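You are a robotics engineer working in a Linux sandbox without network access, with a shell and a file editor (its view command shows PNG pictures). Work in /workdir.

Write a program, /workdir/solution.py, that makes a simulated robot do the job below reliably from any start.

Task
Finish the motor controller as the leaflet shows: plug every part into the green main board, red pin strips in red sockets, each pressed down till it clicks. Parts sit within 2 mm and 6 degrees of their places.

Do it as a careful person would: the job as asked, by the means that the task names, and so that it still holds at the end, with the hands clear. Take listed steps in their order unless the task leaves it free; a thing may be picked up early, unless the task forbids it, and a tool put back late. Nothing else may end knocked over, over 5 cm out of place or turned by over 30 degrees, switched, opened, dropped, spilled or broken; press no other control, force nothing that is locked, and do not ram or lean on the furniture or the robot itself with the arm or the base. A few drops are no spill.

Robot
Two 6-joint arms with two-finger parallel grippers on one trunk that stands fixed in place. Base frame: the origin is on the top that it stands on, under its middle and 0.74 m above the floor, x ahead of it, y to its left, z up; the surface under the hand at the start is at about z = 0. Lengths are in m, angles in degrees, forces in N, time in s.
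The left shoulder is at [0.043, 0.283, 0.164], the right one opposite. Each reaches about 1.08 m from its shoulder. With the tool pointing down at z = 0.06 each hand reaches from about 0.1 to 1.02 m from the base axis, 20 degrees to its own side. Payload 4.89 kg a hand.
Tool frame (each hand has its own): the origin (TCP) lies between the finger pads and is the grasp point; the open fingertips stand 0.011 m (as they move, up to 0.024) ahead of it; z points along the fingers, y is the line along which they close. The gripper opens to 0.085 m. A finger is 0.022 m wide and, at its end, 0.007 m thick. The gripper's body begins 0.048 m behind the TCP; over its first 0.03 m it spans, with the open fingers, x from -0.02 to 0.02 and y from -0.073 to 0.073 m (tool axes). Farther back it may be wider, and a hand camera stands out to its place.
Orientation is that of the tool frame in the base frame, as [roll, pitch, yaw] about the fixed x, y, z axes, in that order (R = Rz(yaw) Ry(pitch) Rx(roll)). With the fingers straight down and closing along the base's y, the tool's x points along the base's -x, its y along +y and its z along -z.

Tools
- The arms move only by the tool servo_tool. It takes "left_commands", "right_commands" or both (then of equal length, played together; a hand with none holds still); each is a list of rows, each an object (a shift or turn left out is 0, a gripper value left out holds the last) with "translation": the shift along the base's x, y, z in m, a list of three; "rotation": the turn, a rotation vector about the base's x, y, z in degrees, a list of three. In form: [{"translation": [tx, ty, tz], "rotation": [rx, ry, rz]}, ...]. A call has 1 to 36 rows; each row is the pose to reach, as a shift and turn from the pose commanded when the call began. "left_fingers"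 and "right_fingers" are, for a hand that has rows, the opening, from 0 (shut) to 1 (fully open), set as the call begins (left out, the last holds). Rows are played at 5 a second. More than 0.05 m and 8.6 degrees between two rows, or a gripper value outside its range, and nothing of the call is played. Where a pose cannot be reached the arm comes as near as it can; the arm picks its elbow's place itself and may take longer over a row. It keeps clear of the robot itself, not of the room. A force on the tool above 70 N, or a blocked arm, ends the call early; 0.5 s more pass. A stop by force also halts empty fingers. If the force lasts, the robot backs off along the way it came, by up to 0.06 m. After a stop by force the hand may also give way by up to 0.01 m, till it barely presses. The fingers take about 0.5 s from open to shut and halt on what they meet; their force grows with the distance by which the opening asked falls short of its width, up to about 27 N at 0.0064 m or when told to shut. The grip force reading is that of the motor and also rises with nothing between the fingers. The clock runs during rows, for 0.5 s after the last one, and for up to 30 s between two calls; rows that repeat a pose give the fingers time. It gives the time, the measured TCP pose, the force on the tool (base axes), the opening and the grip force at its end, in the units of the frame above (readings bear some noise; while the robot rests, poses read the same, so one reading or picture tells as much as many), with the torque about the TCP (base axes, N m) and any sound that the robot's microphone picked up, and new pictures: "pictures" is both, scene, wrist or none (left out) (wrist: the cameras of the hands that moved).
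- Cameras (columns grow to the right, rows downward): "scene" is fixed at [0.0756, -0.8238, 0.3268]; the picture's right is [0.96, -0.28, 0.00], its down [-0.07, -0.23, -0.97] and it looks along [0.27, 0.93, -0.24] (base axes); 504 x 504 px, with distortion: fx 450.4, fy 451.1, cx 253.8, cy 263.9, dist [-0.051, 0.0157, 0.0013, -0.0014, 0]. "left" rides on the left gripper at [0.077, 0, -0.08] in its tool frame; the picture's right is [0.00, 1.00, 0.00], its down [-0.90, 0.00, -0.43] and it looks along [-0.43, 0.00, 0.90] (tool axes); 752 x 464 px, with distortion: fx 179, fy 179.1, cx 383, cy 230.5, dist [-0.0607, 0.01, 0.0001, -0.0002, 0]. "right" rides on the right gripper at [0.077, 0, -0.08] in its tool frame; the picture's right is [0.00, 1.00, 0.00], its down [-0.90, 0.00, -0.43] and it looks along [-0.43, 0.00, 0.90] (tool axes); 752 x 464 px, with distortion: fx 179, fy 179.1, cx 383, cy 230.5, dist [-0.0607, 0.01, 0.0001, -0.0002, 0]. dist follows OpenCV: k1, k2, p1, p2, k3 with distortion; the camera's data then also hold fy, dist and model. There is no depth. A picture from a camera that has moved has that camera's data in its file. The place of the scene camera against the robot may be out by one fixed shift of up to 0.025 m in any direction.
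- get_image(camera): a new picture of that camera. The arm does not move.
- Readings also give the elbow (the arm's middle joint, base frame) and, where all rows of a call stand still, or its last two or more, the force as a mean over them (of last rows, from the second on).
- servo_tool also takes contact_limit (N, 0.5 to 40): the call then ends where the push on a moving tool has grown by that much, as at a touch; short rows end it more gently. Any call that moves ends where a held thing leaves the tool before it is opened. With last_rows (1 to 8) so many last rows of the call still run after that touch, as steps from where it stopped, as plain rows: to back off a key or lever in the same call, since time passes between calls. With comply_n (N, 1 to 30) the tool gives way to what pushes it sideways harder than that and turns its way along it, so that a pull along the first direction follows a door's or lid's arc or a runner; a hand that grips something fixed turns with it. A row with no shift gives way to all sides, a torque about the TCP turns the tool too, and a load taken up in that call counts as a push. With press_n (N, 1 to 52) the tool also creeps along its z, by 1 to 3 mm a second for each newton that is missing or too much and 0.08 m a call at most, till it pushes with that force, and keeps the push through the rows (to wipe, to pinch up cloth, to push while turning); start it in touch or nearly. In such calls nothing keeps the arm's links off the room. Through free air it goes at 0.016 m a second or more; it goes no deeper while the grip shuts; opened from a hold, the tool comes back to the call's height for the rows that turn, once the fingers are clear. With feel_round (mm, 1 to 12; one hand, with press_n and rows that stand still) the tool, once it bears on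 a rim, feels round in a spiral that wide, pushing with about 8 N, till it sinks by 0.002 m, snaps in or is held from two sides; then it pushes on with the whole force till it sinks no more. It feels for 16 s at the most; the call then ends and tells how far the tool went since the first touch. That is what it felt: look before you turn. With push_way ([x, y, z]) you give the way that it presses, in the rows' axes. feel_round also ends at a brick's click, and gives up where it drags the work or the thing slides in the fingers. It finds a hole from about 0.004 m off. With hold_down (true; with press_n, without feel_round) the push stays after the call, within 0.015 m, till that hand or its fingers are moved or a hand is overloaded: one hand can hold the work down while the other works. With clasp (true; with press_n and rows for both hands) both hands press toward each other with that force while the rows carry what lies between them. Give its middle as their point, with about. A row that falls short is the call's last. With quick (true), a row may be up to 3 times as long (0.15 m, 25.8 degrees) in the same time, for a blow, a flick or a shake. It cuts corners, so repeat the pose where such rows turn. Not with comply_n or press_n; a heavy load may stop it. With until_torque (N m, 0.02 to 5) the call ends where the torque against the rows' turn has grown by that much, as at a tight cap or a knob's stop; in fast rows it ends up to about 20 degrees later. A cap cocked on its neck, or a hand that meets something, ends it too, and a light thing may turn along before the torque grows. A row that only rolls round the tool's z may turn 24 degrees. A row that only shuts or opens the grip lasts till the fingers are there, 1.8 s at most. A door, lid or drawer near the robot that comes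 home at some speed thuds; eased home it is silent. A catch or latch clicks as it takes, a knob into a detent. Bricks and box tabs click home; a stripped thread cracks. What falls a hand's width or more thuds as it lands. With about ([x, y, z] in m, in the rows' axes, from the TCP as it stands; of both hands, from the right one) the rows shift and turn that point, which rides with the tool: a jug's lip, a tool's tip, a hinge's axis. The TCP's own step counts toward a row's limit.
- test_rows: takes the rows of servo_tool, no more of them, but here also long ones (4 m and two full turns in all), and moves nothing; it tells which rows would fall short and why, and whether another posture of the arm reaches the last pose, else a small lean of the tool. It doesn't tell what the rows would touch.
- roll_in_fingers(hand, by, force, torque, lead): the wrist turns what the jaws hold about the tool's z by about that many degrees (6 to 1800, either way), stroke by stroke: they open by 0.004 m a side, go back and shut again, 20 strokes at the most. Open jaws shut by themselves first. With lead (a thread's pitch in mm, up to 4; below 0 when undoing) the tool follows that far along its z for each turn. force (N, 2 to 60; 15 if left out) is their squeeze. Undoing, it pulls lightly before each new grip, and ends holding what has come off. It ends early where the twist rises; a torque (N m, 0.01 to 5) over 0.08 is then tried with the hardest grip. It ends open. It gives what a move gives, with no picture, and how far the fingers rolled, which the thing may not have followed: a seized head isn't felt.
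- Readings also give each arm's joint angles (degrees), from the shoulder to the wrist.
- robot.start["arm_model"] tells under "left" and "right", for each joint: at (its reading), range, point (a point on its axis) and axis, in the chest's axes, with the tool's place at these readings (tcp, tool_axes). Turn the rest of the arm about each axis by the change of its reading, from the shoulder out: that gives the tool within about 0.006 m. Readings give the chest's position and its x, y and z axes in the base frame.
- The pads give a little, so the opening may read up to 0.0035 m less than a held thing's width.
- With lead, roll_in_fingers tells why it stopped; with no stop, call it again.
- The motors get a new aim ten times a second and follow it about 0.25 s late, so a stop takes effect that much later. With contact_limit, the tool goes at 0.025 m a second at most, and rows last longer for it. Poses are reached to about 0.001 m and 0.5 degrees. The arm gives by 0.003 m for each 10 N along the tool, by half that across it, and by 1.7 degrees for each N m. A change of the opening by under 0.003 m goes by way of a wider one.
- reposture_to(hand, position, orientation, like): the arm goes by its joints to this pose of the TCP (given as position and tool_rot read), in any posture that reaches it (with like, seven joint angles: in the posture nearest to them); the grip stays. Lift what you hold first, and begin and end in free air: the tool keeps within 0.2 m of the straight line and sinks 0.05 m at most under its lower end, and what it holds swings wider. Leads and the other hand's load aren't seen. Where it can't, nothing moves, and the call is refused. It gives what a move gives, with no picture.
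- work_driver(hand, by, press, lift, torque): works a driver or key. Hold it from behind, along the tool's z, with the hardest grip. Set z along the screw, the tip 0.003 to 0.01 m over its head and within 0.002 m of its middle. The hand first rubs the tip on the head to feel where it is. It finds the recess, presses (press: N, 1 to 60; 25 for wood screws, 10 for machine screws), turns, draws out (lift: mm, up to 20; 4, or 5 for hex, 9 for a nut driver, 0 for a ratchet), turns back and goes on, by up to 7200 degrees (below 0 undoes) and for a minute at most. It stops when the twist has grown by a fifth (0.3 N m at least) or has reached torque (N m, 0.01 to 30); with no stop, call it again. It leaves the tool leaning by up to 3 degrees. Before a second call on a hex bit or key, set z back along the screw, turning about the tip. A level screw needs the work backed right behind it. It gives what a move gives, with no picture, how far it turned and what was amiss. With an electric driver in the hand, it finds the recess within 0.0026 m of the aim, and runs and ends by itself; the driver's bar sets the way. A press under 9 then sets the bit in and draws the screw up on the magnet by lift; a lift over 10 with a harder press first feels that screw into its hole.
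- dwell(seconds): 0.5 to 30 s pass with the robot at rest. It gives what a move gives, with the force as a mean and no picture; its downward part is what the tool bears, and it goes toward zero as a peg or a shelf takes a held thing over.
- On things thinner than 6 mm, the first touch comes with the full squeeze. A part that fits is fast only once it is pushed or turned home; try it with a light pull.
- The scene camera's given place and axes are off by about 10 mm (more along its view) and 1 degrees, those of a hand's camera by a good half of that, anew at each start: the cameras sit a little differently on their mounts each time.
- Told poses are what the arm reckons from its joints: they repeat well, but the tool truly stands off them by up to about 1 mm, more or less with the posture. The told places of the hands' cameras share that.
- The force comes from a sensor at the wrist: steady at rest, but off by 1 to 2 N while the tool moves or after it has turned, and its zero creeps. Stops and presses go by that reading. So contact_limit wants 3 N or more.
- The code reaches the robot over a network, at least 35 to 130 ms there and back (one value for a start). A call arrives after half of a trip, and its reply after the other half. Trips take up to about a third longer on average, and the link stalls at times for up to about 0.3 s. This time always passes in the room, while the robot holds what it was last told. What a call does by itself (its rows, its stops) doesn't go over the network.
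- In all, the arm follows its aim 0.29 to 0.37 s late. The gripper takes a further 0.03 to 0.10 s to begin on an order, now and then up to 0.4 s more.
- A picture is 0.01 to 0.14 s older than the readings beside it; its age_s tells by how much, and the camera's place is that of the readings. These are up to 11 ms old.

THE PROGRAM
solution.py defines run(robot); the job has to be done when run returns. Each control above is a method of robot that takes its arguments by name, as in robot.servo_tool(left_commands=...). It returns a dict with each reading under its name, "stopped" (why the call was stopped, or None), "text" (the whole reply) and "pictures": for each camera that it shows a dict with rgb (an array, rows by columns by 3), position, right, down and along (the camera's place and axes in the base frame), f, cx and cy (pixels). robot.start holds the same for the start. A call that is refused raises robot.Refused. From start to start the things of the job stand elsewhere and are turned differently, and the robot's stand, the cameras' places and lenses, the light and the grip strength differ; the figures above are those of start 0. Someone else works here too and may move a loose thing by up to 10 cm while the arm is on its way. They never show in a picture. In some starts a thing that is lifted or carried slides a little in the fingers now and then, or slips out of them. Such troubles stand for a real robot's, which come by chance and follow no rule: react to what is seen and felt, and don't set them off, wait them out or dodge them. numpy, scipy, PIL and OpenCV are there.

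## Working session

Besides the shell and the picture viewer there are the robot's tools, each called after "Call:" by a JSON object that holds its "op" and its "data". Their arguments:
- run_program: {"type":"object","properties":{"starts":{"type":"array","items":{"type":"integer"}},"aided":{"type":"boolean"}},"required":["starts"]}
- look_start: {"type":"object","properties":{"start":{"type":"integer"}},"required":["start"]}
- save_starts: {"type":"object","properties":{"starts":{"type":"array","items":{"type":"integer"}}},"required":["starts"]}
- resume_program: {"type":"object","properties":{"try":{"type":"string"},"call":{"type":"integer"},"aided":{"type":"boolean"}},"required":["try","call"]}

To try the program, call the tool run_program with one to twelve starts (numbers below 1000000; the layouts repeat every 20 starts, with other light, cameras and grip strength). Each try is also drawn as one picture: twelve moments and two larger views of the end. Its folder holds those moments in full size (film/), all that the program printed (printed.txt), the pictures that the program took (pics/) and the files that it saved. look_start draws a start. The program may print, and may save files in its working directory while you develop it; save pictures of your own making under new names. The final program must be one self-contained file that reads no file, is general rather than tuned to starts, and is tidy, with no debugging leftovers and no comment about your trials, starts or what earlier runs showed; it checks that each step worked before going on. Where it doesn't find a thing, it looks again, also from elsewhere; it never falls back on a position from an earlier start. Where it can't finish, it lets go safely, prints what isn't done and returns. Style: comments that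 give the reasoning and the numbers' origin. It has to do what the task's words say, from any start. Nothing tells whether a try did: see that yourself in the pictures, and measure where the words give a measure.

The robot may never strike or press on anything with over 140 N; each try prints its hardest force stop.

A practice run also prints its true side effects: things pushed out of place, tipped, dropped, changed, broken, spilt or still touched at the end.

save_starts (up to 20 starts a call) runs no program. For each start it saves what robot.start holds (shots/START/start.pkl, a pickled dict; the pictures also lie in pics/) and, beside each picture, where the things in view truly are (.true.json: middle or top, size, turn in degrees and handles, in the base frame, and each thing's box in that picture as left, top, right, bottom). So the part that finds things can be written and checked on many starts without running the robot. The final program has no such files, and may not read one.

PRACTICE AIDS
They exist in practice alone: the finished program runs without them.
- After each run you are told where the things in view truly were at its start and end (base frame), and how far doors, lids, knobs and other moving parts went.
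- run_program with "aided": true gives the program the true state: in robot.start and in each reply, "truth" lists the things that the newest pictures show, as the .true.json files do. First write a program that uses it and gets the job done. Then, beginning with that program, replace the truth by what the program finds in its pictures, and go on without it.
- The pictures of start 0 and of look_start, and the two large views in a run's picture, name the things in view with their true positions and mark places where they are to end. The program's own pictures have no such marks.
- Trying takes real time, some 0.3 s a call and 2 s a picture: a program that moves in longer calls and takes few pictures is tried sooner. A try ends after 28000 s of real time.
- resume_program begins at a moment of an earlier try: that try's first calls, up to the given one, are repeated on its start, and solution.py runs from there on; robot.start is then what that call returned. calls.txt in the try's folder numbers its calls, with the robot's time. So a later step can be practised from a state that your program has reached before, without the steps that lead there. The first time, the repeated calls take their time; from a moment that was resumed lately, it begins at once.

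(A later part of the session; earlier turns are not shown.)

```bash
cd /workdir; cat src/45_grasps.py src/50_bench.py
```

```text
# ------------------------------------------------------------------ grasps

ROOMY = 8.0              # mm; more clearance than this is worth no more
HANDOVER = 0.8           # what a change of hands takes off a plan's score
PAD_HALF = 11            # half a finger's width
PLAY = 4.0               # mm between each open finger and a part that is to be taken
LET_GO = 2.0             # the same for a part that has been put down


class Boxes:
    """The solids of some things as turned boxes, without pins and prints."""

    def __init__(self, things):
        rows = [(apply(T, (low + high) / 2), T[:3, :3].T, (high - low) / 2)
                for shape, T in things for _, low, high, _ in shape.solids if (high - low).min() > 1]
        self.centres, self.axes, self.halves = map(np.array, zip(*rows)) if rows else [np.zeros((0, 3))] * 3

    def clearance(self, shape, T, offsets=np.zeros((1, 3))):
        """The gap (by separating axes) between these boxes and the shape at T, for each offset in T's axes."""
        centres, halves = apply(T, (shape.low + shape.high) / 2), (shape.high - shape.low) / 2
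        slack = np.linalg.norm(offsets, axis=1).max() + ROOMY
        i, j = np.nonzero(np.linalg.norm(centres[:, None] - self.centres, axis=-1) - slack
                          < np.add.outer(np.linalg.norm(halves, axis=1), np.linalg.norm(self.halves, axis=1)))
        if not len(i):
            return np.full(len(offsets), ROOMY)
        theirs = self.axes[j] @ T[:3, :3]
        own = np.broadcast_to(np.eye(3), theirs.shape)
        axes = np.hstack([own, theirs, np.cross(own[:, :, None], theirs[:, None]).reshape(-1, 9, 3) + 1e-9])
        axes /= np.linalg.norm(axes, axis=-1, keepdims=True)
        extent = np.abs(axes) @ halves[i, :, None] + np.abs(axes @ theirs.transpose(0, 2, 1)) @ self.halves[j, :, None]
        between = axes @ ((centres[i] - self.centres[j]) @ T[:3, :3])[..., None]
        near = (np.abs(between) - extent).max((1, 2)) < slack
        return (np.abs(between[near] + axes[near] @ offsets.T) - extent[near]).max(1).min(0, initial=ROOMY)


def room_score(gap):
    """Scores add up like logarithms of chances. Hands are placed to about a mm, so gaps count from there."""
    return np.where(gap > 0.3, -1.5 * np.exp(-np.abs(gap) / 0.8) + 0.03 * (gap - ROOMY), -np.inf)


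@dataclass(eq=False)
class Grasp:
    """All grips on one handle with one attitude of the hand, which differ by an offset in the tool's axes."""
    frame: np.ndarray        # the tool in the part's frame
    width: float
    offsets: np.ndarray
    scores: np.ndarray

    def gaps(self, boxes, part, play):
        """The room that the boxes leave to each grip on the part at that pose."""
        return boxes.clearance(hand_shape(self.width, play), part @ self.frame, self.offsets)


def grasp_on(kind, number, yaw, pitch):
    _, low, high, is_round = kind.handles[number]
    axis = 1 if is_round else 1 - yaw // 90 % 2
    size = high - low
    frame = shift(*(low + high) / 2) @ turn(z=yaw) @ turn(y=pitch) @ DOWN @ shift(z=-tip_depth(size[axis]))

    # A grip is the better the more of the handle's face the pads cover, less their last 2.5 mm, which ride over an edge.
    face = np.array([4 if is_round else size[1 - axis], 0, size[2]])
    points = apply(inv(turn(y=pitch) @ DOWN), np.insert(grid(row(12, 1), row(12, 1)), 1, 0, axis=1) * face / 12)
    depth = points[:, 2].max()
    offsets = np.insert(grid(row(25, 1.5), np.arange(3 - depth, depth + 4, 0.5)), 1, 0, axis=1)
    side, tip = PAD_HALF - np.abs(points[:, 0] - offsets[:, :1]), offsets[:, 2:] - points[:, 2]
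    covered = np.clip(np.minimum(side, tip - 2), 0, 1).mean(1)
    share = covered * max(1, face[0] * face[2] / 110)
    offsets, share = offsets[share > 0.06], share[share > 0.06]
    scores = np.log(np.minimum(share, 1)) - 0.3 * (offsets[:, 0] / PAD_HALF) ** 2 - 0.01 * offsets[:, 2]
    if abs(pitch) < 50:      # tips that reach down beside the pins would meet the socket, or hide the buzzer's pins
        tips = apply(frame, offsets + (0, 0, tip_depth(size[axis])))[:, 2]
        scores += 0.3 * np.minimum(tips - (1.5 if is_round else -1), 0)
    grasp = Grasp(frame, size[axis], offsets, scores - kind.unease[axis])
    if number:               # the fingers have to stay clear of the wider handles
        grasp.scores += room_score(grasp.gaps(Boxes([(Shape(kind.handles[:number]), pose())]), pose(), PLAY) - 1.5)
    elif len(kind.handles) > 1:      # by the narrower one it is pushed home without the fingers meeting the socket
        grasp.scores -= 0.9
    return grasp


@cache
def grasps_of(kind):
    return [grasp_on(kind, number, yaw, pitch) for number, handle in enumerate(kind.handles)
            for yaw in range(0, 360, 30 if handle[3] else 90) for pitch in range(-180, 180, 15)]


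@dataclass
class Choice:
    """A grasp for one arm with a score for each of its offsets."""
    arm: Arm
    grasp: Grasp
    scores: np.ndarray
    taker: object = None     # the choice to which the part is then handed

    @property
    def score(self):
        return self.scores.max()

    @property
    def tool(self):
        """The best grip's tool pose in the part's frame."""
        return self.grasp.frame @ shift(*self.grasp.offsets[self.scores.argmax()])


def best(choices):
    return max((choice for choice in choices if np.isfinite(choice.score)), key=lambda choice: choice.score, default=None)


def tilt(T):
    """The tool's angle from straight down."""
    return 180 - lean(T)


def spread_score(giver, taker):
    """Hands meet best at right angles: closer, the wrists are in each other's way; wider, they near the table."""
    angle = lean(inv(giver) @ taker)
    return -((angle - 90) / 40) ** 2 if 70 < angle < 112 else -np.inf


def with_taker(give, take):
    """The giver's choice, scored with the best grip that each of its offsets leaves to the taker."""
    a, b = (np.flatnonzero(choice.scores > choice.score - 1.6) for choice in (give, take))
    a, b = a[::len(a) // 90 + 1], b[::len(b) // 90 + 1]
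    taker = Boxes([(hand_shape(take.grasp.width, PLAY), pose())])
    relative = inv(take.grasp.frame) @ give.grasp.frame
    offsets = give.grasp.offsets[a, None] - take.grasp.offsets[b] @ relative[:3, :3]
    gaps = taker.clearance(hand_shape(give.grasp.width, LET_GO), relative, offsets.reshape(-1, 3))
    pairs = np.full((len(give.scores), len(take.scores)), -np.inf)
    pairs[np.ix_(a, b)] = room_score(gaps.reshape(len(a), -1) - 0.5)
    pairs += give.scores[:, None] + take.scores + spread_score(give.grasp.frame, take.grasp.frame) - HANDOVER
    return Choice(give.arm, give.grasp, pairs.max(1), Choice(take.arm, take.grasp, pairs.max(0), take.taker))


# ------------------------------------------------------------------ the bench

HANDY = (380, 0, 0)      # a place that both arms reach with ease
SLIM = 25                # an opening with which the fingers hide little
BEHIND_LEAFLET = Shape(block("paper", (310, 440), (-200, 0), (155, 0)))
SURE = 0.4               # a likeness that prints, shadows and glare don't reach
KEEP_OUT = Shape(block("plate", 170, (0, 250), grid(60, row(2, 840))), block("plate", 140, (0, 700)))


class Bench:
    """What is known of the things on the table, the ways between them, and the looking that keeps it true."""

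    def __init__(self, rig):
        self.rig, self.board, self.album = rig, Board(), Album()
        self.mat = self.leaflet = None
        self.walls = Boxes([(KEEP_OUT, pose())])
        self.lumps, self.maybes, self.hints, self.duds = [], [], [], []
        self.surveys = 0

    def things(self, but=None):
        return [(TABLE, self.mat), (MAT, self.mat), (LEAFLET, self.leaflet), (TRUNK, pose()),
                (self.board.shape(), self.board.pose), *((lump.kind.shape, lump.pose) for lump in self.lumps if lump is not but)]

    # ---- ways

    def allows(self, arm, T, spare=8):
        """Whether the arm reaches the pose, clear of the trunk, the other arm's shoulder and the leaflet."""
        shoulder = self.rig.other(arm).shoulder
        return (arm.reaches(T, spare) and min(span(apply(T, (0, 0, z)), shoulder) for z in (0, -WRIST)) > 275 + spare
                and self.walls.clearance(hand_shape(30), T)[0] > 1 + spare / 4)

    def travel(self, arm, goal, opening=None, alone=True):
        """Up, across and down to a pose; with alone, the other arm first gets out of the way."""
        if alone:
            self.park(self.rig.other(arm))
        start, end = arm.raised(arm.aim), arm.raised(goal)
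        hubs = [tool_down(x, y * arm.sign, z) for x, y, z in ((400, 200, 110), (420, 100, 250))]
        for via in ([], *([placed(T, hub[:3, 3]) for T in (start, end)] for hub in hubs), hubs[1:]):
            across = [arm.raised(T) for T in arm.path([start, *via, end])]
            if all(self.allows(arm, T, 0) for T in across[1:-1]):
                return self.rig.go(arm, start, *across, goal, opening=opening)
        raise Trouble("there is no free way for the arm")

    def park(self, arm):
        if apart(arm.aim, arm.rest)[0] > 5:
            self.travel(arm, arm.rest, alone=False)

    def vantage(self, arm, x, y, z):
        """The pose nearest to this place in which the hand may point down."""
        for dx, dy in sorted(grid(range(-90, 300, 15), range(0, 400, 20)), key=np.linalg.norm):
            if self.allows(arm, T := tool_down(x + dx, y + dy * arm.sign, z)):
                return T
        raise Trouble("there is no place to look from")

    # ---- looking

    def look_left_and_right(self, x, y, z, between):
        rig, views = self.rig, []
        stands = [(rig.looker(side), self.vantage(rig.looker(side), x, y + side * between / 2, z)) for side in (1, -1)]
        if stands[0][0] is not stands[1][0]:
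            rig.move({arm: [T] for arm, T in stands}, SLIM)
        for arm, T in stands:
            if apart(arm.aim, T)[0] > 5:
                self.travel(arm, T, SLIM)
            views.append(rig.look(arm))
        return views

    def tour(self, mat):
        """Eight views that cover the mat and the table round it, from other places each time."""
        dx, dy, z = ((0, 0, 140), (-40, 60, 160), (20, -60, 190))[self.surveys % 3]
        self.surveys += 1
        return [view for x, y in ((170, 110), (-60, 110), (-60, -110), (170, -110))
                for view in self.look_left_and_right(mat[0, 3] + x + dx, mat[1, 3] + y + dy, z, 440)]

    def calibrate(self, arm, board):
        """Learns a camera's mount from the board, seen with the hand turned and leaning; returns the board's pose."""
        sightings = []
        for yaw, roll, aside in ((-110, 0, 0), (-60, 22, 50), (-20, 0, -70), (20, -22, 50), (70, 0, 0)):
            T = arm.raised(shift(*board[:3, 3]) @ turn(x=roll * arm.sign) @ turn(z=yaw * arm.sign) @ tool_down(45, aside, 60))
            if self.allows(arm, T):
                self.travel(arm, T)
                view = balance_brightness(self.rig.look(arm))
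                seen = fit_marks([view], self.board.landmarks(), self.board.search([view]), (10, 10, 8, 1, 1, 5))
                sightings += [] if seen is None else [(view, seen)]
        if len(sightings) < 3:
            raise Trouble("the main board wasn't found")
        return calibrate(arm.camera, sightings)

    def learn(self, attempt):
        """Finds board, mat and leaflet. The first look is from high up, as the leaflet's place isn't known yet."""
        whites = [(self.rig.look(arm).rgb.min(-1) > 245).mean() for arm in self.rig.arms]
        for arm, white in zip(self.rig.arms, whites):
            arm.blind = white > max(0.4 - 0.1 * attempt, min(whites))
        views = list(map(balance_brightness, self.look_left_and_right(450 - 40 * attempt, 0, 250, 560 - 50 * attempt)))
        board = self.board.search(views)
        lookers = [arm for arm in self.rig.arms if not arm.blind]
        for arm in lookers:
            self.board.pose = board = self.calibrate(arm, board)
            self.park(arm)
        views = self.tour(search_mat(views))
        self.follow_mat(views)
        for arm in lookers:
            balance_colours(arm.camera, views, self.things())
        self.take_stock(views)

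    def follow_mat(self, views):
        """Finds the mat, where it was if it is still there, and the leaflet behind it."""
        found = None if self.mat is None else fit_mat(views, self.mat)
        found = fit_mat(views, search_mat(views)) if found is None else found
        if found is None:
            raise Trouble("the mat wasn't found")
        self.mat, self.leaflet = found, find_leaflet(views, found)
        self.walls = Boxes([(KEEP_OUT, pose()), (BEHIND_LEAFLET, self.leaflet)])

    def in_front(self, place):
        """Whether a place on the table is in front of the leaflet or beside its foot, and off the robot's own feet."""
        _, across, ahead = apply(inv(self.leaflet), place)
        return ahead > (-45 if abs(across) > LEAFLET.size[1] / 2 else 0) and all(
            span(place, arm.shoulder) > 125 for arm in self.rig.arms)

    def take_stock(self, views):
        self.lumps, self.maybes = [], []
        things = self.things()
        self.hints = self.album.hints((Sight(view, things) for view in views), self.in_front)

    def survey(self):
        """Forgets the loose parts and looks at the whole table anew."""
        for arm in self.rig.arms:
            self.park(arm)
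        views = self.tour(self.mat)
        self.follow_mat(views)
        if not self.follow_board(views):
            self.look_at_board()
        self.take_stock(views)

    def follow_board(self, views):
        """The board lies loose: finds it where it was, or else wherever it has got to. Returns whether it did."""
        for lost in (False, True):
            guess = self.board.search(views) if lost else self.board.pose
            for view in sorted(views, key=lambda view: span(view.pose[:3, 3], guess[:3, 3]))[:2]:
                found = self.board.fit(view, guess)
                if found is not None:
                    self.board.pose = found
                    return True
        return False

    def look_at_board(self, arm=None, aside=0):
        """A clear view of the whole board."""
        x, y, _ = self.board.pose[:3, 3] + (0, aside, 0)
        arm = arm or self.rig.looker(y)
        for dy, z in ((0, 110), (60, 140), (-60, 200)):
            self.travel(arm, self.vantage(arm, x + 60, y + dy * arm.sign, z))
            view = self.rig.look(arm)
            if self.follow_board([view]):
                return view
        raise Trouble("the main board isn't in sight")

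    def examine(self, place, wanted):
        """Looks closely at what lies at a place, or near enough to be in the fingers' way. Glare spoils one view of three at most."""
        def near(other):
            return span(other, place) < 55 and self.in_front(other)

        self.hints = [hint for hint in self.hints if span(hint.place, place) > 12]
        self.duds.append(place)
        arm = self.rig.looker(place[1])
        views = []
        for dy in (70, 0, -70):
            self.travel(arm, self.vantage(arm, place[0] + 15 + 25 * (self.surveys % 2), place[1] + dy * arm.sign, 92), SLIM)
            views.append(self.rig.look(arm))
        self.lumps = [lump for lump in self.lumps if not near(lump.place)]
        sights = [Sight(view, self.things()) for view in views]
        hints = self.album.hints(sights, near)
        aims = sorted((hint for hint in hints if span(hint.place, place) < 25), key=lambda hint: -hint.promise(wanted))[:2]
        for hint in aims + [hint for hint in hints if hint not in aims and hint.odds.max() > 0.25][:3]:
            if not self.explained(hint.place):
                lump = self.album.identify(sights, hint.place, self.things(), wanted)
                if not self.explained(lump.place) and not self.is_seated(lump):
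                    (self.lumps if lump.likeness > SURE else self.maybes).append(lump)
        self.hints = [hint for hint in self.hints if not self.explained(hint.place)]
        self.duds = [dud for dud in self.duds if not self.explained(dud)]

    def forget(self, lump):
        self.lumps, self.maybes = ([other for other in lumps if other is not lump] for lumps in (self.lumps, self.maybes))

    def explained(self, place):
        """Whether a known loose part is at the place."""
        return any(span(place, lump.place) < lump.kind.shape.size.max() / 2 + 1 for lump in self.lumps)

    def is_seated(self, lump):
        """Whether what was taken for a loose part is one that is plugged in already."""
        return any((np.abs(apply(inv(self.board.seat(site)), lump.place) - site.kind.shape.middle) < site.kind.shape.size / 2 - 2).all()
                   for site in self.board.sites if site.filled)

    def find(self, kind, last_seen=None):
        """A loose part of this kind: the likeliest places first, then from new views, with more patience and less doubt."""
        def promise(hint):
            nearness = 1 if last_seen is None else 1 + 4 * np.exp(-span(hint.place, last_seen) / 80)
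            return hint.promise(kind) * nearness * 0.1 ** sum(span(hint.place, dud) < 12 for dud in self.duds)

        for patience, enough in ((4, 0.3), (6, 0.2), (9, 0.1)):
            for _ in range(patience):
                if self.hints and all(lump.kind is not kind for lump in self.lumps):
                    self.examine(max(self.hints, key=promise).place, kind)
            found = [lump for lump in self.lumps + self.maybes if lump.kind is kind and lump.likeness > enough]
            if found:
                return max(found, key=lambda lump: lump.likeness)
            self.survey()
        raise Trouble("it is nowhere to be seen")

    def room_at(self, places, but=None):
        """How far each place is, seen from above, from holders, board and loose parts."""
        boxes = Boxes([(holder, self.mat) for holder in HOLDERS] + self.things(but)[4:])
        outside = np.abs(np.einsum("bij,pbj->pbi", boxes.axes, (places[:, None] - boxes.centres) * (1, 1, 0))) - boxes.halves
        above = boxes.centres[:, 2] + boxes.halves[:, 2] > places[:, 2:] + 2
        return np.where(above, np.linalg.norm(np.maximum(outside, 0), axis=2), np.inf).min(1)

    def foothold(self, arm):
        """Where the other hand, shut and leaning away, can hold down what lies under this one."""
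        other, hand, things = self.rig.other(arm), hand_shape(0), self.things()
        level = ground_height(things, arm.aim[:3, 3])
        boxes = Boxes([*things, (hand_shape(arm.opening), arm.aim)])
        for x, y in sorted(grid(row(15, 15), range(45, 200, 15)), key=np.linalg.norm):
            place = arm.aim[:3, 3] + (x, y * other.sign, 0)
            T = shift(*place) @ turn(x=-40 * other.sign) @ DOWN @ shift(z=-tip_depth(0))
            T = shift(z=level + 4 - hand.foot(T)) @ T
            if abs(ground_height(things, place) - level) < 1 and boxes.clearance(hand, T)[0] > 3 and self.allows(other, T):
                return T
        raise Trouble("it is stuck, and there is no room to hold down what it sticks in")

    def clear_places(self):
        """Places on the mat between the arms, those with the most room round them first."""
        places = apply(self.mat, np.insert(grid(row(21, 25), row(10, 25)), 2, MAT_TOP, axis=1))
        return places[np.argsort(np.linalg.norm(places - HANDY, axis=1) / 5 - np.minimum(self.room_at(places), 50))]
```

```bash
cd /workdir; cat src/55_planner.py; 
```

```text
# ------------------------------------------------------------------ planning

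HOVER = 30               # how far before a grip the hand takes its last look
MAX_TILT = 52            # beyond this the forearm nears the table


class Planner:
    """Chooses the grips, with a change of hands or two if need be, that bring a part to one socket."""

    def __init__(self, bench, site):
        self.bench, self.site = bench, site
        self.tried = Counter()

    def all_choices(self):
        return [Choice(arm, grasp, grasp.scores - 0.4 * self.tried[arm, grasp])
                for arm in self.bench.rig.arms for grasp in grasps_of(self.site.kind)]

    def judged(self, choices, part, things, play, care):
        """The choices that suit the part at this pose, rescored; care is how much an upright hand matters."""
        (table, mat), (mat_shape, _), *others = things
        ground = Boxes([(Shape(table.solids, mat_shape.solids[:1]), mat)])
        around = Boxes([(Shape(mat_shape.solids[1:]), mat), *others])
        for choice in choices:
            arm, grasp = choice.arm, choice.grasp
            if tilt(part @ grasp.frame) > MAX_TILT:
                continue
            # The fingertips may touch the ground; a flat fuse is caught in no other way.
            room = room_score(grasp.gaps(around, part, play)) + np.where(grasp.gaps(ground, part, play) > -1, 0, -np.inf)
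            choice = Choice(arm, grasp, choice.scores + room)
            T = part @ choice.tool
            if np.isfinite(choice.score) and self.bench.allows(arm, T) and self.bench.allows(arm, T @ shift(z=-HOVER)):
                grazing = max(0, tilt(T @ turn(y=-36)) - 45)       # the camera sees the fingertips 36 degrees off the tool's z
                abroad = max(0, -arm.sign * T[1, 3] - 50)
                choice.scores -= care * ((tilt(T) / 45) ** 2 + (grazing / 25) ** 2) + (abroad / 250) ** 2 + 0.4 * arm.blind
                yield choice

    def at_socket(self, choices, short=3):
        """The choices with which the part goes into its socket but for so many mm, which a push can make up."""
        kind, board = self.site.kind, self.bench.board
        if kind.hides_yaw:                               # the other hand's camera has to look at it
            choices = [choice for choice in choices if not self.bench.rig.other(choice.arm).blind]
        if kind.hides_yaw and not kind.reversible:       # the pads mustn't cover the side that tells its yaw
            choices = [choice for choice in choices if abs(choice.grasp.frame[0, 1]) > 0.9]
        seat = board.seat(self.site) @ shift(z=short)
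        choices = list(self.judged(choices, seat, self.bench.things(self.lump), LET_GO, 0.9))
        for choice in choices:                           # from over its middle the camera sees most of the board
            choice.scores -= span(apply(seat @ choice.tool, CAMERA), board.pose[:3, 3]) / 400
        return choices

    def handed(self, givers, takers):
        """Each giver with the best of the few most promising takers that it can meet."""
        def can_meet(give, take):
            a, b = give.grasp.frame, take.grasp.frame
            askew = 0.3 < abs(a[:3, 1] @ b[:3, 1]) < 0.95    # four fingers fit on a part only crosswise or side by side
            return take.arm is not give.arm and spread_score(a, b) > -1 and not askew

        takers = sorted(takers, key=lambda choice: -choice.score)
        for give in givers:
            fitting = (take for take in takers if can_meet(give, take))
            if choice := best(with_taker(give, take) for take in itertools.islice(fitting, 6)):
                yield choice

    def plan(self, choices):
        """The best of these ways to hold the part, with the changes of hands that follow it."""
        plans = self.at_socket(choices, 3 if self.lump else 4.5)
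        choices = sorted(choices, key=lambda choice: -choice.score)
        takers = None
        for enough in (1.3, 5):      # one more change of hands is weighed only if the plans so far lose more than this
            if not choices or plans and best(plans).score > choices[0].score - enough:
                break
            takers = self.at_socket(self.all_choices()) if takers is None else list(self.handed(self.all_choices(), takers))
            plans += itertools.islice(self.handed(choices, takers), 14)
        return best(plans)

    def for_lump(self, lump):
        self.lump = lump
        picks = list(self.judged(self.all_choices(), lump.pose, self.bench.things(lump), PLAY, 0.5))
        return self.plan(picks) or best(picks)       # at worst it is only carried to where there is more room

    def for_load(self, arm):
        """What to do with the part in this hand; a reversible one is reckoned the way round that suits best."""
        load, self.lump = arm.load, None
        poses = [load.pose, load.pose @ turn(z=180)][:1 + load.kind.reversible]
        choice = self.plan([Choice(arm, Grasp(inv(T), load.width, np.zeros((1, 3)), np.zeros(1)), np.zeros(1)) for T in poses])
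        if not choice:
            raise Trouble("it can't be brought to its socket as it is held")
        load.pose = inv(choice.tool)
        return choice

    def shove(self, lump):
        """For a part that can't be gripped: arm, start and end of a push with shut fingers toward more room."""
        bench, shape, hand = self.bench, lump.kind.shape, hand_shape(0)
        around, part = Boxes(bench.things(lump)[1:]), Boxes([(shape, lump.pose)])
        foot = np.r_[lump.place[:2], shape.foot(lump.pose)]
        stands = np.array(list(itertools.product(range(-42, -8, 3), row(9, 3), (1, 3.5, 6, 9.5))))      # behind, aside, up
        options = []
        for number in range(24):
            frame = shift(*foot) @ turn(z=heading(bench.board.pose if foot[2] > 12 else bench.mat) + 15 * number)
            slides = np.outer(np.arange(0, 42, 3), frame[:3, 0])
            gaps = around.clearance(shape, shift(z=2) @ lump.pose, slides @ lump.pose[:3, :3])
            slides = slides[:max(2, np.cumprod(gaps > min(gaps[0], 0) - 1).sum())]
            gains = np.minimum(bench.room_at(foot + slides, lump), 30) - np.linalg.norm(foot + slides - HANDY, axis=1) / 4
            slide = slides[1 + gains[1:].argmax()]
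            for arm, yaw in itertools.product(bench.rig.arms, range(0, 360, 90)):
                tool = frame @ tool_down(0, 0, tip_depth(0), yaw)
                if not bench.allows(arm, tool):
                    continue
                ahead = frame[:3, 0] @ tool[:3, :3]
                offsets = stands @ (inv(tool) @ frame)[:3, :3].T
                before = part.clearance(hand, tool, offsets)
                meets = part.clearance(hand, tool, offsets + 7 * ahead) < -1.5
                room = np.min([around.clearance(hand, tool, offsets + step * ahead)
                               for step in np.linspace(0, np.linalg.norm(slide) + 3, 4)] + [before - 1], axis=0)
                scores = np.where(meets, room_score(room), -np.inf) - np.abs(stands[:, 1:]).sum(1) / 10
                start = tool @ shift(*offsets[scores.argmax()])
                if np.isfinite(scores.max()) and bench.allows(arm, start):
                    score = scores.max() + gains[1:].max() / 8 - self.tried[number] - apart(tool, DOWN)[1] / 500
                    options.append((score, number, arm, start, shift(*slide + 3 * frame[:3, 0]) @ start))
        if not options:
            raise Trouble("there is no room to grip it or to push it free")
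        _, number, *push = max(options, key=lambda option: option[0])
        self.tried[number] += 1
        return push

    def meeting(self, tools):
        """A pose of the part in which the two hands stand in a V, low over a clear place of the mat."""
        left, right = (tools[arm][:3, 2] for arm in self.bench.rig.arms)
        y, z = (v / np.linalg.norm(v) for v in (right - left, -right - left))
        upright = pose(axes=[np.cross(y, z), y, z]) @ shift(*-self.site.kind.shape.middle)
        for place, yaw in itertools.product(self.bench.clear_places()[:60], (0, 20, -20)):
            part = shift(*place) @ turn(z=yaw) @ upright
            part = shift(z=max((arm.raised(part @ tool) - part @ tool)[2, 3] for arm, tool in tools.items())) @ part
            if all(self.bench.allows(arm, part @ tool @ shift(z=-back)) for arm, tool in tools.items() for back in (0, 100)):
                return part
        raise Trouble("there is no place for the hands to meet")
```

```bash
cd /workdir; cat src/60_job.py; cat dev/main.py
```

```text
# ------------------------------------------------------------------ the job

PUSH = 30                # N, enough for the stiffest socket
ATTEMPTS = 8             # at one socket before going on to the next
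ROUNDS = 3               # over all sockets that aren't done
SETBACKS = (Trouble, ValueError, cv2.error)      # the last two come of fits to pictures that show nothing of use


class Job:
    def __init__(self, robot):
        self.rig = Rig(robot)
        self.bench = Bench(self.rig)
        self.board = self.bench.board
        self.upset = False       # whether something went wrong since the table was last looked over

    # ---- taking hold

    def close_on(self, choice, kind, part):
        """Goes the last bit to a grip, shuts the fingers and makes sure by their opening that they have the part."""
        arm, goal = choice.arm, part @ choice.tool
        touched = self.rig.go(arm, goal @ shift(z=2 - HOVER), goal, contact_limit=TOUCH + 1)
        if apart(goal, arm.pose)[0] > 2.5:
            raise Trouble("the fingers met something on their way to it")
        if not touched and hand_shape(choice.grasp.width).foot(goal) < ground_height(self.bench.things(), part[:3, 3]) + 0.8:
            self.rig.creep(arm, shift(z=-2) @ goal)      # tips that aren't right down ride over a flat part
        self.rig.grip(arm, 0)
        if abs(arm.opening - choice.grasp.width) > 2.2:
            raise Trouble("the fingers didn't get it as planned")
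        # The pads centre and square the part; along them it stays where it was.
        x, _, z = (inv(arm.pose) @ goal)[:3, 3]
        arm.load = Load(kind, shift(x, 0, z) @ inv(choice.tool), arm.opening)

    def confirm(self, arm, lump):
        """The part's pose as the hand that is about to take it sees it."""
        if arm.blind:
            return lump.pose
        view, kind = self.rig.look(arm), lump.kind
        seen, likeness = locate(view, kind, lump.pose, self.bench.things(lump), pose(), (3, 3, 2, 0.3, 0.3, 4))
        moved = drift(view, kind, lump.pose, seen, UP)
        if likeness < lump.likeness - 0.7 or np.linalg.norm(moved) > 5:
            raise Trouble("it no longer lies where it was")
        return placed(seen, lump.place + moved) @ shift(*-kind.shape.middle)

    def shove(self, arm, start, end):
        self.bench.travel(arm, shift(z=HOVER) @ start, 0)
        if not self.rig.go(arm, start, contact_limit=TOUCH):
            self.rig.creep(arm, end)

    def pick(self, planner, lump):
        """Lifts a loose part; returns the arm that has it."""
        choice = planner.for_lump(lump)
        if not choice:
            self.shove(*planner.shove(lump))
            raise Trouble("there was no room to grip it, so it was pushed aside")
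        arm = choice.arm
        planner.tried[arm, choice.grasp] += 1
        self.bench.travel(arm, lump.pose @ choice.tool @ shift(z=-HOVER), choice.grasp.width + 2 * PLAY)
        self.close_on(choice, lump.kind, self.confirm(arm, lump))
        unloaded = min(arm.force[2], 0)              # more than 0 is the tips' push on the ground
        self.rig.go(arm, shift(z=3) @ arm.aim)
        if unloaded - arm.force[2] > TOUCH + 1:      # no part weighs more than 0.2 N
            self.pull_out(arm, unloaded)
        self.bench.forget(lump)
        self.rig.go(arm, shift(z=10) @ arm.aim, arm.raised(arm.aim))
        return arm

    def pull_out(self, arm, unloaded):
        """Draws out a part that sticks in a holder, while the other hand keeps the mat from coming along."""
        rig, other = self.rig, self.rig.other(arm)
        load, arm.load = arm.load, None              # should this fail, the part is let go where it is
        foothold = self.bench.foothold(arm)
        self.bench.travel(other, foothold, 0, alone=False)
        rig.creep(other, shift(z=-16) @ foothold)
        rig.play({other: [other.aim] * 3}, None, dict(press_n=20, push_way=[0, 0, -1], hold_down=True))
        for _ in range(8):
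            rig.go(arm, shift(z=1.5) @ arm.aim)
        stuck = unloaded - arm.force[2] > TOUCH + 1
        if stuck:
            rig.go(arm, shift(z=-12) @ arm.aim)
        else:
            arm.load = load
        rig.go(other, shift(z=HOVER) @ other.pose)
        self.bench.park(other)
        if stuck:
            raise Trouble("it is stuck")

    def hand_over(self, planner, give):
        giver, take, load = give.arm, give.taker, give.arm.load
        part = planner.meeting({giver: give.tool, take.arm: take.tool})
        planner.tried[take.arm, take.grasp] += 1
        self.bench.travel(giver, part @ give.tool)
        self.bench.travel(take.arm, part @ take.tool @ shift(z=-100), take.grasp.width + 2 * PLAY, alone=False)
        self.rig.go(take.arm, part @ take.tool @ shift(z=-HOVER))
        view = self.rig.look(take.arm)
        part = giver.pose @ load.pose
        seen, likeness = locate(view, load.kind, part, self.bench.things(), giver.pose, (2, 2, 2, 0.5, 3, 0.5), SHADE)
        if likeness > 0.2 and not take.arm.blind:
            part = shift(*drift(view, load.kind, part, seen, (part - view.pose)[:3, 3])) @ part
        self.close_on(take, load.kind, part)
        take.arm.load.inspected = load.inspected
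        self.let_go(giver, 100)
        self.bench.park(giver)
        return take.arm

    def let_go(self, arm, back):
        arm.load = None
        self.rig.grip(arm, arm.opening + 2 * LET_GO)
        self.rig.go(arm, arm.aim @ shift(z=-8), arm.aim @ shift(z=-20), arm.aim @ shift(z=-back))

    def inspect(self, arm):
        """Shows the part to the other hand's camera, side on from 47 mm, to read its yaw off pins or wire holes."""
        looker, load = self.rig.other(arm), arm.load
        closing = heading(inv(load.pose) @ turn(z=90))
        for place in self.bench.clear_places()[:100]:
            middle = shift(*place[:2], 175)
            eye = middle @ turn(x=45 * arm.sign) @ turn(z=-90 * arm.sign) @ DOWN
            way = [eye @ shift(-130, 0, -40), eye @ shift(-75, 0, 32 - looker.camera.mount[2, 3])]     # fingers under the part
            # The gap between the fingers faces the camera, give or take 36 degrees.
            tools = min(([middle @ turn(x=-45 * arm.sign) @ turn(z=half + yaw - closing) @ inv(load.pose) for yaw in row(5, 18)]
                         for half in (0, 180)), key=lambda pair: sum(tilt(T) + 99 * (not self.bench.allows(arm, T)) for T in pair))
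            if all(self.bench.allows(looker, T) for T in way) and all(self.bench.allows(arm, T) for T in tools):
                break
        else:
            raise Trouble("there is no place to look at it")
        self.bench.travel(arm, tools[0])
        self.bench.travel(looker, way[0], 0, alone=False)
        self.rig.go(looker, way[1])
        shows = []
        for tool in tools:
            self.rig.go(arm, tool)
            shows.append((self.rig.look(looker), arm.pose @ load.pose))
        self.rig.go(arm, arm.aim @ load.pose @ shift(z=2 * PIN) @ inv(load.pose))
        behind = self.rig.look(looker)
        self.rig.go(looker, way[0])
        yaw = pin_yaw(shows, behind) if load.kind.reversible else hole_yaw(shows)
        load.inspected = yaw is not None
        # A buzzer that shows no pins below has them on its other end.
        load.pose = load.pose @ turn(z=yaw) if load.inspected else twins(load.kind, load.pose)[-1]

    # ---- plugging in

    def plug(self, arm, site):
        """Sets the pins in the socket, presses and lets go."""
        load, rig = arm.load, self.rig

        def above(height):
            return self.board.seat(site) @ shift(z=height) @ inv(load.pose)

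        def to_go():
            return (arm.pose - above(0))[2, 3]

        def hover(height):
            if span(above(height)[:3, 3], arm.aim[:3, 3]) > 5:
                self.bench.travel(arm, above(height))
            else:
                rig.go(arm, above(height))

        def sight(height):
            if arm.blind:
                return self.bench.look_at_board()
            hover(height)
            if not self.bench.follow_board([rig.look(arm).masked((load.kind.shape, arm.pose @ load.pose))]):
                self.bench.look_at_board(arm)        # a leaning hand may hide most of the board

        rig.clicked = False
        sight(40)
        for reach in (2.5, 3.5, 4.5):
            sight(PIN + 8)
            hover(PIN + 4)
            if abs(arm.opening - load.width) > 2.2:
                raise Trouble("it has shifted in the fingers")
            rig.creep(arm, above(-1))
            touch = to_go()
            if not rig.clicked and touch > 3.5:      # the pins stand on the socket, beside their holes
                rig.press(arm, 12, feel_round=reach)
            beside = span(arm.pose[:3, 3], above(0)[:3, 3]) > reach + 0.7     # they slid off the socket's outer edge
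            if rig.clicked or to_go() < max(3.5, touch - 2.5) and not beside:
                break
            rig.go(arm, shift(z=PIN) @ arm.aim)
        else:
            raise Trouble("its pins didn't find the socket")
        if not rig.clicked:
            rig.press(arm, PUSH)
        self.let_go(arm, 45)

    def seen_in(self, site, view, yaw=0):
        """The part fitted to a view of its socket: how far it is off, by how much it is turned, and its likeness."""
        seat = self.board.seat(site) @ turn(z=yaw)
        around = [*self.bench.things()[:2], (self.board.shape(without=site), self.board.pose)]
        seen, likeness = locate(view, site.kind, seat, around, seat, (2, 2, 2, 1, 1, 4))
        return np.linalg.norm(drift(view, site.kind, seat, seen, UP)), abs(heading(inv(seat) @ seen)), likeness

    def stands_in(self, site, view, slack):
        off, _, likeness = self.seen_in(site, view)
        return off < slack and likeness > -0.8       # over an empty socket it is below -0.9

    def check_seat(self, site, slack):
        """A socket centres its part; one whose pins went down beside it may click too, but stands farther off.

        Glare can fake that, so in doubt it looks from other places, and the clearest view decides.
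        """
        verdicts = []
        for aside in (0, 80, -80):
            view = self.bench.look_at_board(aside=aside)
            off, turned, likeness = self.seen_in(site, view)
            backward = -np.inf if site.kind.reversible else self.seen_in(site, view, 180)[2] - 0.1
            verdicts.append((max(likeness, backward), off < slack and turned < 5 and likeness > backward))
            if max(verdicts)[1]:
                return
        self.rig.clicked = False
        raise Trouble("it sits badly and is taken out again")

    def push_home(self, site):
        """Presses a part that stands in its socket down with shut fingers, which also levels it, and feels its height."""
        shape, rig = site.kind.shape, self.rig
        top = shape.high[(np.abs(shape.low + shape.high)[:, :2] < 10).all(1), 2].max()
        seat = self.board.seat(site)
        tools = [(arm, tool_down(*seat[:2, 3], SOCKET_TOP + top + tip_depth(0), heading(seat) + yaw))
                 for arm in rig.arms for yaw in range(0, 360, 90)]
        arm, tool = min(tools, key=lambda pair: (not self.bench.allows(*pair), sum(apart(pair[0].aim, pair[1]))))
        self.bench.travel(arm, shift(z=HOVER) @ tool, 0)
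        rig.go(arm, shift(z=PIN + 2) @ tool, contact_limit=TOUCH + 1)
        rig.creep(arm, shift(z=-4.5) @ tool)
        if not -3 < (arm.pose - tool)[2, 3] < PIN + 2:
            rig.clicked = False
            raise Trouble("it isn't in its socket")
        rig.press(arm, PUSH)
        if not rig.clicked or (arm.pose - tool)[2, 3] > 2:
            raise Trouble("it doesn't click down into its socket")
        rig.go(arm, shift(z=HOVER) @ tool)

    def set_down(self, arm):
        """Lays the held part on a clear place of the mat."""
        shape = arm.load.kind.shape
        for place in self.bench.clear_places():
            T = shift(*place - apply(arm.aim @ arm.load.pose, shape.middle)) @ arm.aim
            T = shift(z=MAT_TOP + 0.5 - min(shape.foot(T @ arm.load.pose), hand_shape(arm.opening, LET_GO).foot(T))) @ T
            if self.bench.allows(arm, T):
                self.bench.travel(arm, shift(z=15) @ T)
                self.rig.go(arm, T, contact_limit=TOUCH)
                return self.let_go(arm, HOVER)
        raise Trouble("there is no place to lay it down")

    def clear(self, arm):
        if arm.load:
            self.set_down(arm)
        elif apart(arm.aim, arm.rest)[0] > 5:
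            self.let_go(arm, HOVER)
        self.bench.park(arm)

    def recover(self):
        """Ends with both hands empty and out of the way."""
        arms = sorted(self.rig.arms, key=lambda arm: (arm.load is not None, -arm.aim[2, 3]))
        for arm in arms:
            try:
                self.clear(arm)
            except Trouble:      # it may be hemmed in by the other arm: it gives way, and has its turn again below
                with suppress(Trouble):
                    self.rig.go(arm, shift(z=40) @ arm.aim, shift(0, 60 * arm.sign, 70) @ arm.aim)
        for arm in arms:
            self.clear(arm)

    def bring(self, planner, lump):
        """Takes a loose part to the socket, through as many hands and looks as it needs."""
        arm = self.pick(planner, lump)
        for _ in range(6):
            choice = planner.for_load(arm)
            if choice.taker:
                arm = self.hand_over(planner, choice)
            elif lump.kind.hides_yaw and not arm.load.inspected:
                self.inspect(arm)
            else:
                return self.plug(arm, planner.site)
        raise Trouble("no grip on it suits the socket")

    def fill(self, site):
        """Works on one socket till its part is felt to be home; after each setback it takes stock anew."""
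        planner, rig, pushed = Planner(self.bench, site), self.rig, False
        rig.clicked, rig.last_held = site.filled, None
        for attempt in range(ATTEMPTS):
            try:
                if self.upset:
                    self.recover()
                    self.bench.survey()
                    self.upset = False
                if not rig.clicked:
                    if pushed:
                        self.bench.examine(self.board.seat(site)[:3, 3], site.kind)
                    lump = self.bench.find(site.kind, rig.last_held)
                    if pushed or not lump.enters(self.board.seat(site)):
                        self.bring(planner, lump)
                        if not rig.clicked and not self.stands_in(site, self.bench.look_at_board(), 3.5):
                            raise Trouble("it doesn't stand in its socket")
                    self.bench.forget(lump)
                pushed = site.filled = True
                self.push_home(site)
                self.check_seat(site, site.kind.slack + 0.6 * attempt / ATTEMPTS)
                site.done = True
                return
            except SETBACKS as trouble:
                print(f"{site.kind.name}: {trouble}")
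                site.filled, self.upset = rig.clicked, True

    def get_ready(self):
        for attempt in range(4):
            try:
                self.bench.learn(attempt)
                return True
            except SETBACKS as trouble:
                print(f"first look: {trouble}")
        return False

    def check_board(self):
        """Looks whether every part is still in its socket; those in doubt, or all after a pop, are pressed again."""
        try:
            self.recover()
            view = self.bench.look_at_board()
            for site in self.board.sites:
                site.done = site.done and not self.rig.popped and self.stands_in(site, view, 2)
            self.rig.popped = False
        except SETBACKS as trouble:
            print(f"last look: {trouble}")
            self.upset = True

    def run(self):
        sites = self.board.sites
        for number in range(ROUNDS if self.get_ready() else 0):
            if number:
                self.check_board()
            if all(site.done for site in sites):
                break
            for site in sites:
                if not site.done:
                    self.fill(site)
        for _ in range(3):
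            try:
                self.recover()
                break
            except SETBACKS as trouble:
                print(f"clearing the hands: {trouble}")
        missing = [site.kind.name for site in sites if not site.done]
        print("Not plugged in: " + ", ".join(missing) if missing else "All parts are plugged in.")


def run(robot):
    Job(robot).run()
exec(open('/workdir/dev/lib.py').read())
import resource,traceback
LOG=open('log.txt','w',buffering=1);REC=[];G={'n':0,'t':0,'truth':[],'call':0}
def log(*a): print('[%d %.0f]'%(G['call'],G['t']),*a,file=LOG)
_print=print
def print(*a,**k):
    if 'file' not in k: log('PRINT',*a);a=('[%d]'%G['call'],*a)
    _print(*a,**k)
KNOWN=('time','left_','right_','chest','left joints','right joints','head pan')
def extra(o): return [l[:150] for l in o['text'].split('\n') if l and not l.startswith(KNOWN)]
def r1(x): return np.round(x,1)
def fr(T): return '%s h%.1f l%.1f'%(r1(T[:3,3]),heading(T),lean(T))
def truth_of(kind,p,R=np.eye(3)):
    t=min((t for t in G['truth'] if kind in t['name']),key=lambda t:np.linalg.norm(np.array(t['centre'])*1e3-p),default=None)
    return '' if t is None else 'TRUE d%s y%d t%d'%(r1((np.array(t['centre'])*1e3-p)@R),t['yaw'],t['tilt'])
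class Spy:
    def __init__(s,r): s.r=r;s.start=r.start;s.Refused=r.Refused
    def servo_tool(s,**k):
        o=s.r.servo_tool(**k);G['call']+=1;G['t']=o['time'];e=extra(o);opt={a:b for a,b in k.items() if a in('contact_limit','press_n','feel_round')}
        for h in ('left','right'):
            if h+'_commands' in k and (e or opt or k.get(h+'_fingers')==0): log('  ',h[0],opt or '',r1(np.array(o[h+'_position'])*1e3),'F',o[h+'_force'],'op %.1f'%(o[h+'_opening']*1e3),[x.replace('the force on the tool changed by as much as was asked','TOUCH').split('; the commanded')[0] for x in e] or '')
        return o
    def get_image(s,**k):
        o=s.r.get_image(**k);G['call']+=1;G['n']+=1;G['truth']=o.get('truth',[]);return o
def wrapped(owner,name,after=None,before=None):
    f=owner[name] if isinstance(owner,dict) else getattr(owner,name)
    def g(*a,**k):
        if before: before(*a,**k)
        r=f(*a,**k)
        if after: after(r,*a,**k)
        return r
    owner.__setitem__(name,g) if isinstance(owner,dict) else setattr(owner,name,g)
def slim(x):
    if isinstance(x,View): return ('view',x.number,{k:getattr(x,k) for k in ('told','focal','centre','lens','size')},x.camera.mount,x.camera.gain,slim(x.hands))
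    if isinstance(x,Sight): return slim(x.view)
    if isinstance(x,Shape): return ('shape',x.paint,x.low,x.high,x.round)
    if isinstance(x,Kind): return ('kind',x.name)
    if isinstance(x,(list,tuple)): return [slim(y) for y in x]
    return x
RECF=open('rec.pkl','wb')
def rec(tag,*a): pickle.dump((tag,G['call'],slim(a),G['truth']),RECF);RECF.flush()
def a_look(v,*a): v.number=G['call']
wrapped(Rig,'look',a_look)
def a_loc(r,view,kind,guess,things,frame,*a):
    raw,like=r;m=kind.shape.middle;R=frame[:3,:3];rec('locate',view,kind,guess,things,frame,*a);who=sys._getframe(2).f_code.co_name
    st={'check_load':R[:,0],'hand_over':(guess-view.pose)[:3,3]}.get(who,UP)
    log('  ',who,'like %.2f'%like,r1(drift(view,kind,guess,raw,st)@R),r1(turn_between(guess,raw)@R),truth_of(kind.name,apply(guess,m),R),'h%.0f l%.0f'%(heading(guess),lean(guess)))
wrapped(globals(),'locate',a_loc)
def a_id(l,s,sights,place,things,k):
    rec('identify',sights,place,things,k);log('  identify',r1(place),l.kind.name[:6],'like %.2f'%l.likeness,fr(l.pose)+' '+truth_of(l.kind.name,l.place) if l.likeness>.1 else '')
wrapped(Album,'identify',a_id)
def a_yaw(y,S,*a): rec('yaw',S,*a);log('  yaw',y)
for n in ('pin_yaw','hole_yaw'): wrapped(globals(),n,a_yaw)
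def a_cal(T,c,S): log('cal',len(S),r1(step_between(pose(),c.mount)),fr(T),'rms %.2f'%c.res.std(),truth_of('main',T[:3,3]))
wrapped(globals(),'calibrate',a_cal,lambda c,S:rec('cal',S))
wrapped(Bench,'follow_board',lambda r,s,*a:log('  board',r and fr(s.board.pose)),lambda s,v,*a:rec('board',v,s.board.pose,[x.filled for x in s.board.sites]))
wrapped(Bench,'take_stock',lambda r,s,v:(rec('stock',v,s.things()),log('stock',len(s.hints),'mat',fr(s.mat),'leaf',fr(s.leaflet))))
def desc(c):
    f=c.grasp.frame;return '%s%s%.0f/%.0f%s'%(c.arm.side[0].upper(),'xyz'[abs(f[:3,1]).argmax()],c.grasp.width,tilt(f),r1(apply(c.tool,(0,0,tip_depth(c.grasp.width)))))+(' > '+desc(c.taker) if c.taker else '')
for n in ('for_lump','for_load'): wrapped(Planner,n,lambda c,*a,n=n:log(' ',n,c and '%s (%.1f)'%(desc(c),c.score)))
wrapped(Job,'fill',before=lambda s,site,*a:log('FILL',site.kind.name,site.place))
wrapped(Planner,'shove',lambda r,*a:log('  SHOVE',r[0].side,fr(r[1]),fr(r[2])))
wrapped(Job,'push_home',lambda r,j,s:log('  home',r1(min((a.aim[2,3] for a in j.rig.arms))-30)))
_run=run
def run(robot):
    try: _run(Spy(robot))
    except Exception: log(traceback.format_exc());raise
    log('END cpu %.0f s, mem %d MB'%(time.process_time(),resource.getrusage(0).ru_maxrss/1024))
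def a_end(r,job):
    arm=job.rig.arms[0]
    for a in job.rig.arms:
        job.rig.look(a)
        if sum('main' in t['name'] for t in G['truth']): break
    B=[t for t in G['truth'] if 'main' in t['name']]
    if not B: return
    B=shift(*np.array(B[0]['centre'][:2])*1e3,SOCKET_TOP)@turn(z=B[0]['yaw']);bad=[]
    for s in job.board.sites:
        p=apply(B@shift(*s.place),s.kind.shape.middle);t=min((t for t in G['truth'] if s.kind.name in t['name']),key=lambda t:np.linalg.norm(np.array(t['centre'])*1e3-p),default=None)
        if t is None: bad.append(s.kind.name+' unseen');continue
        d=np.array(t['centre'])*1e3-p;y=wrap(t['yaw']-heading(B));y=wrap(2*y)/2 if s.kind.reversible else y
        if np.linalg.norm(d)>1.7 or abs(y)>3 or t['tilt']>2: bad.append('%s %s y%d t%d'%(s.kind.name,r1(d),y,t['tilt']))
    log('VERDICT',bad or 'ok')
wrapped(Job,'run',a_end)
```

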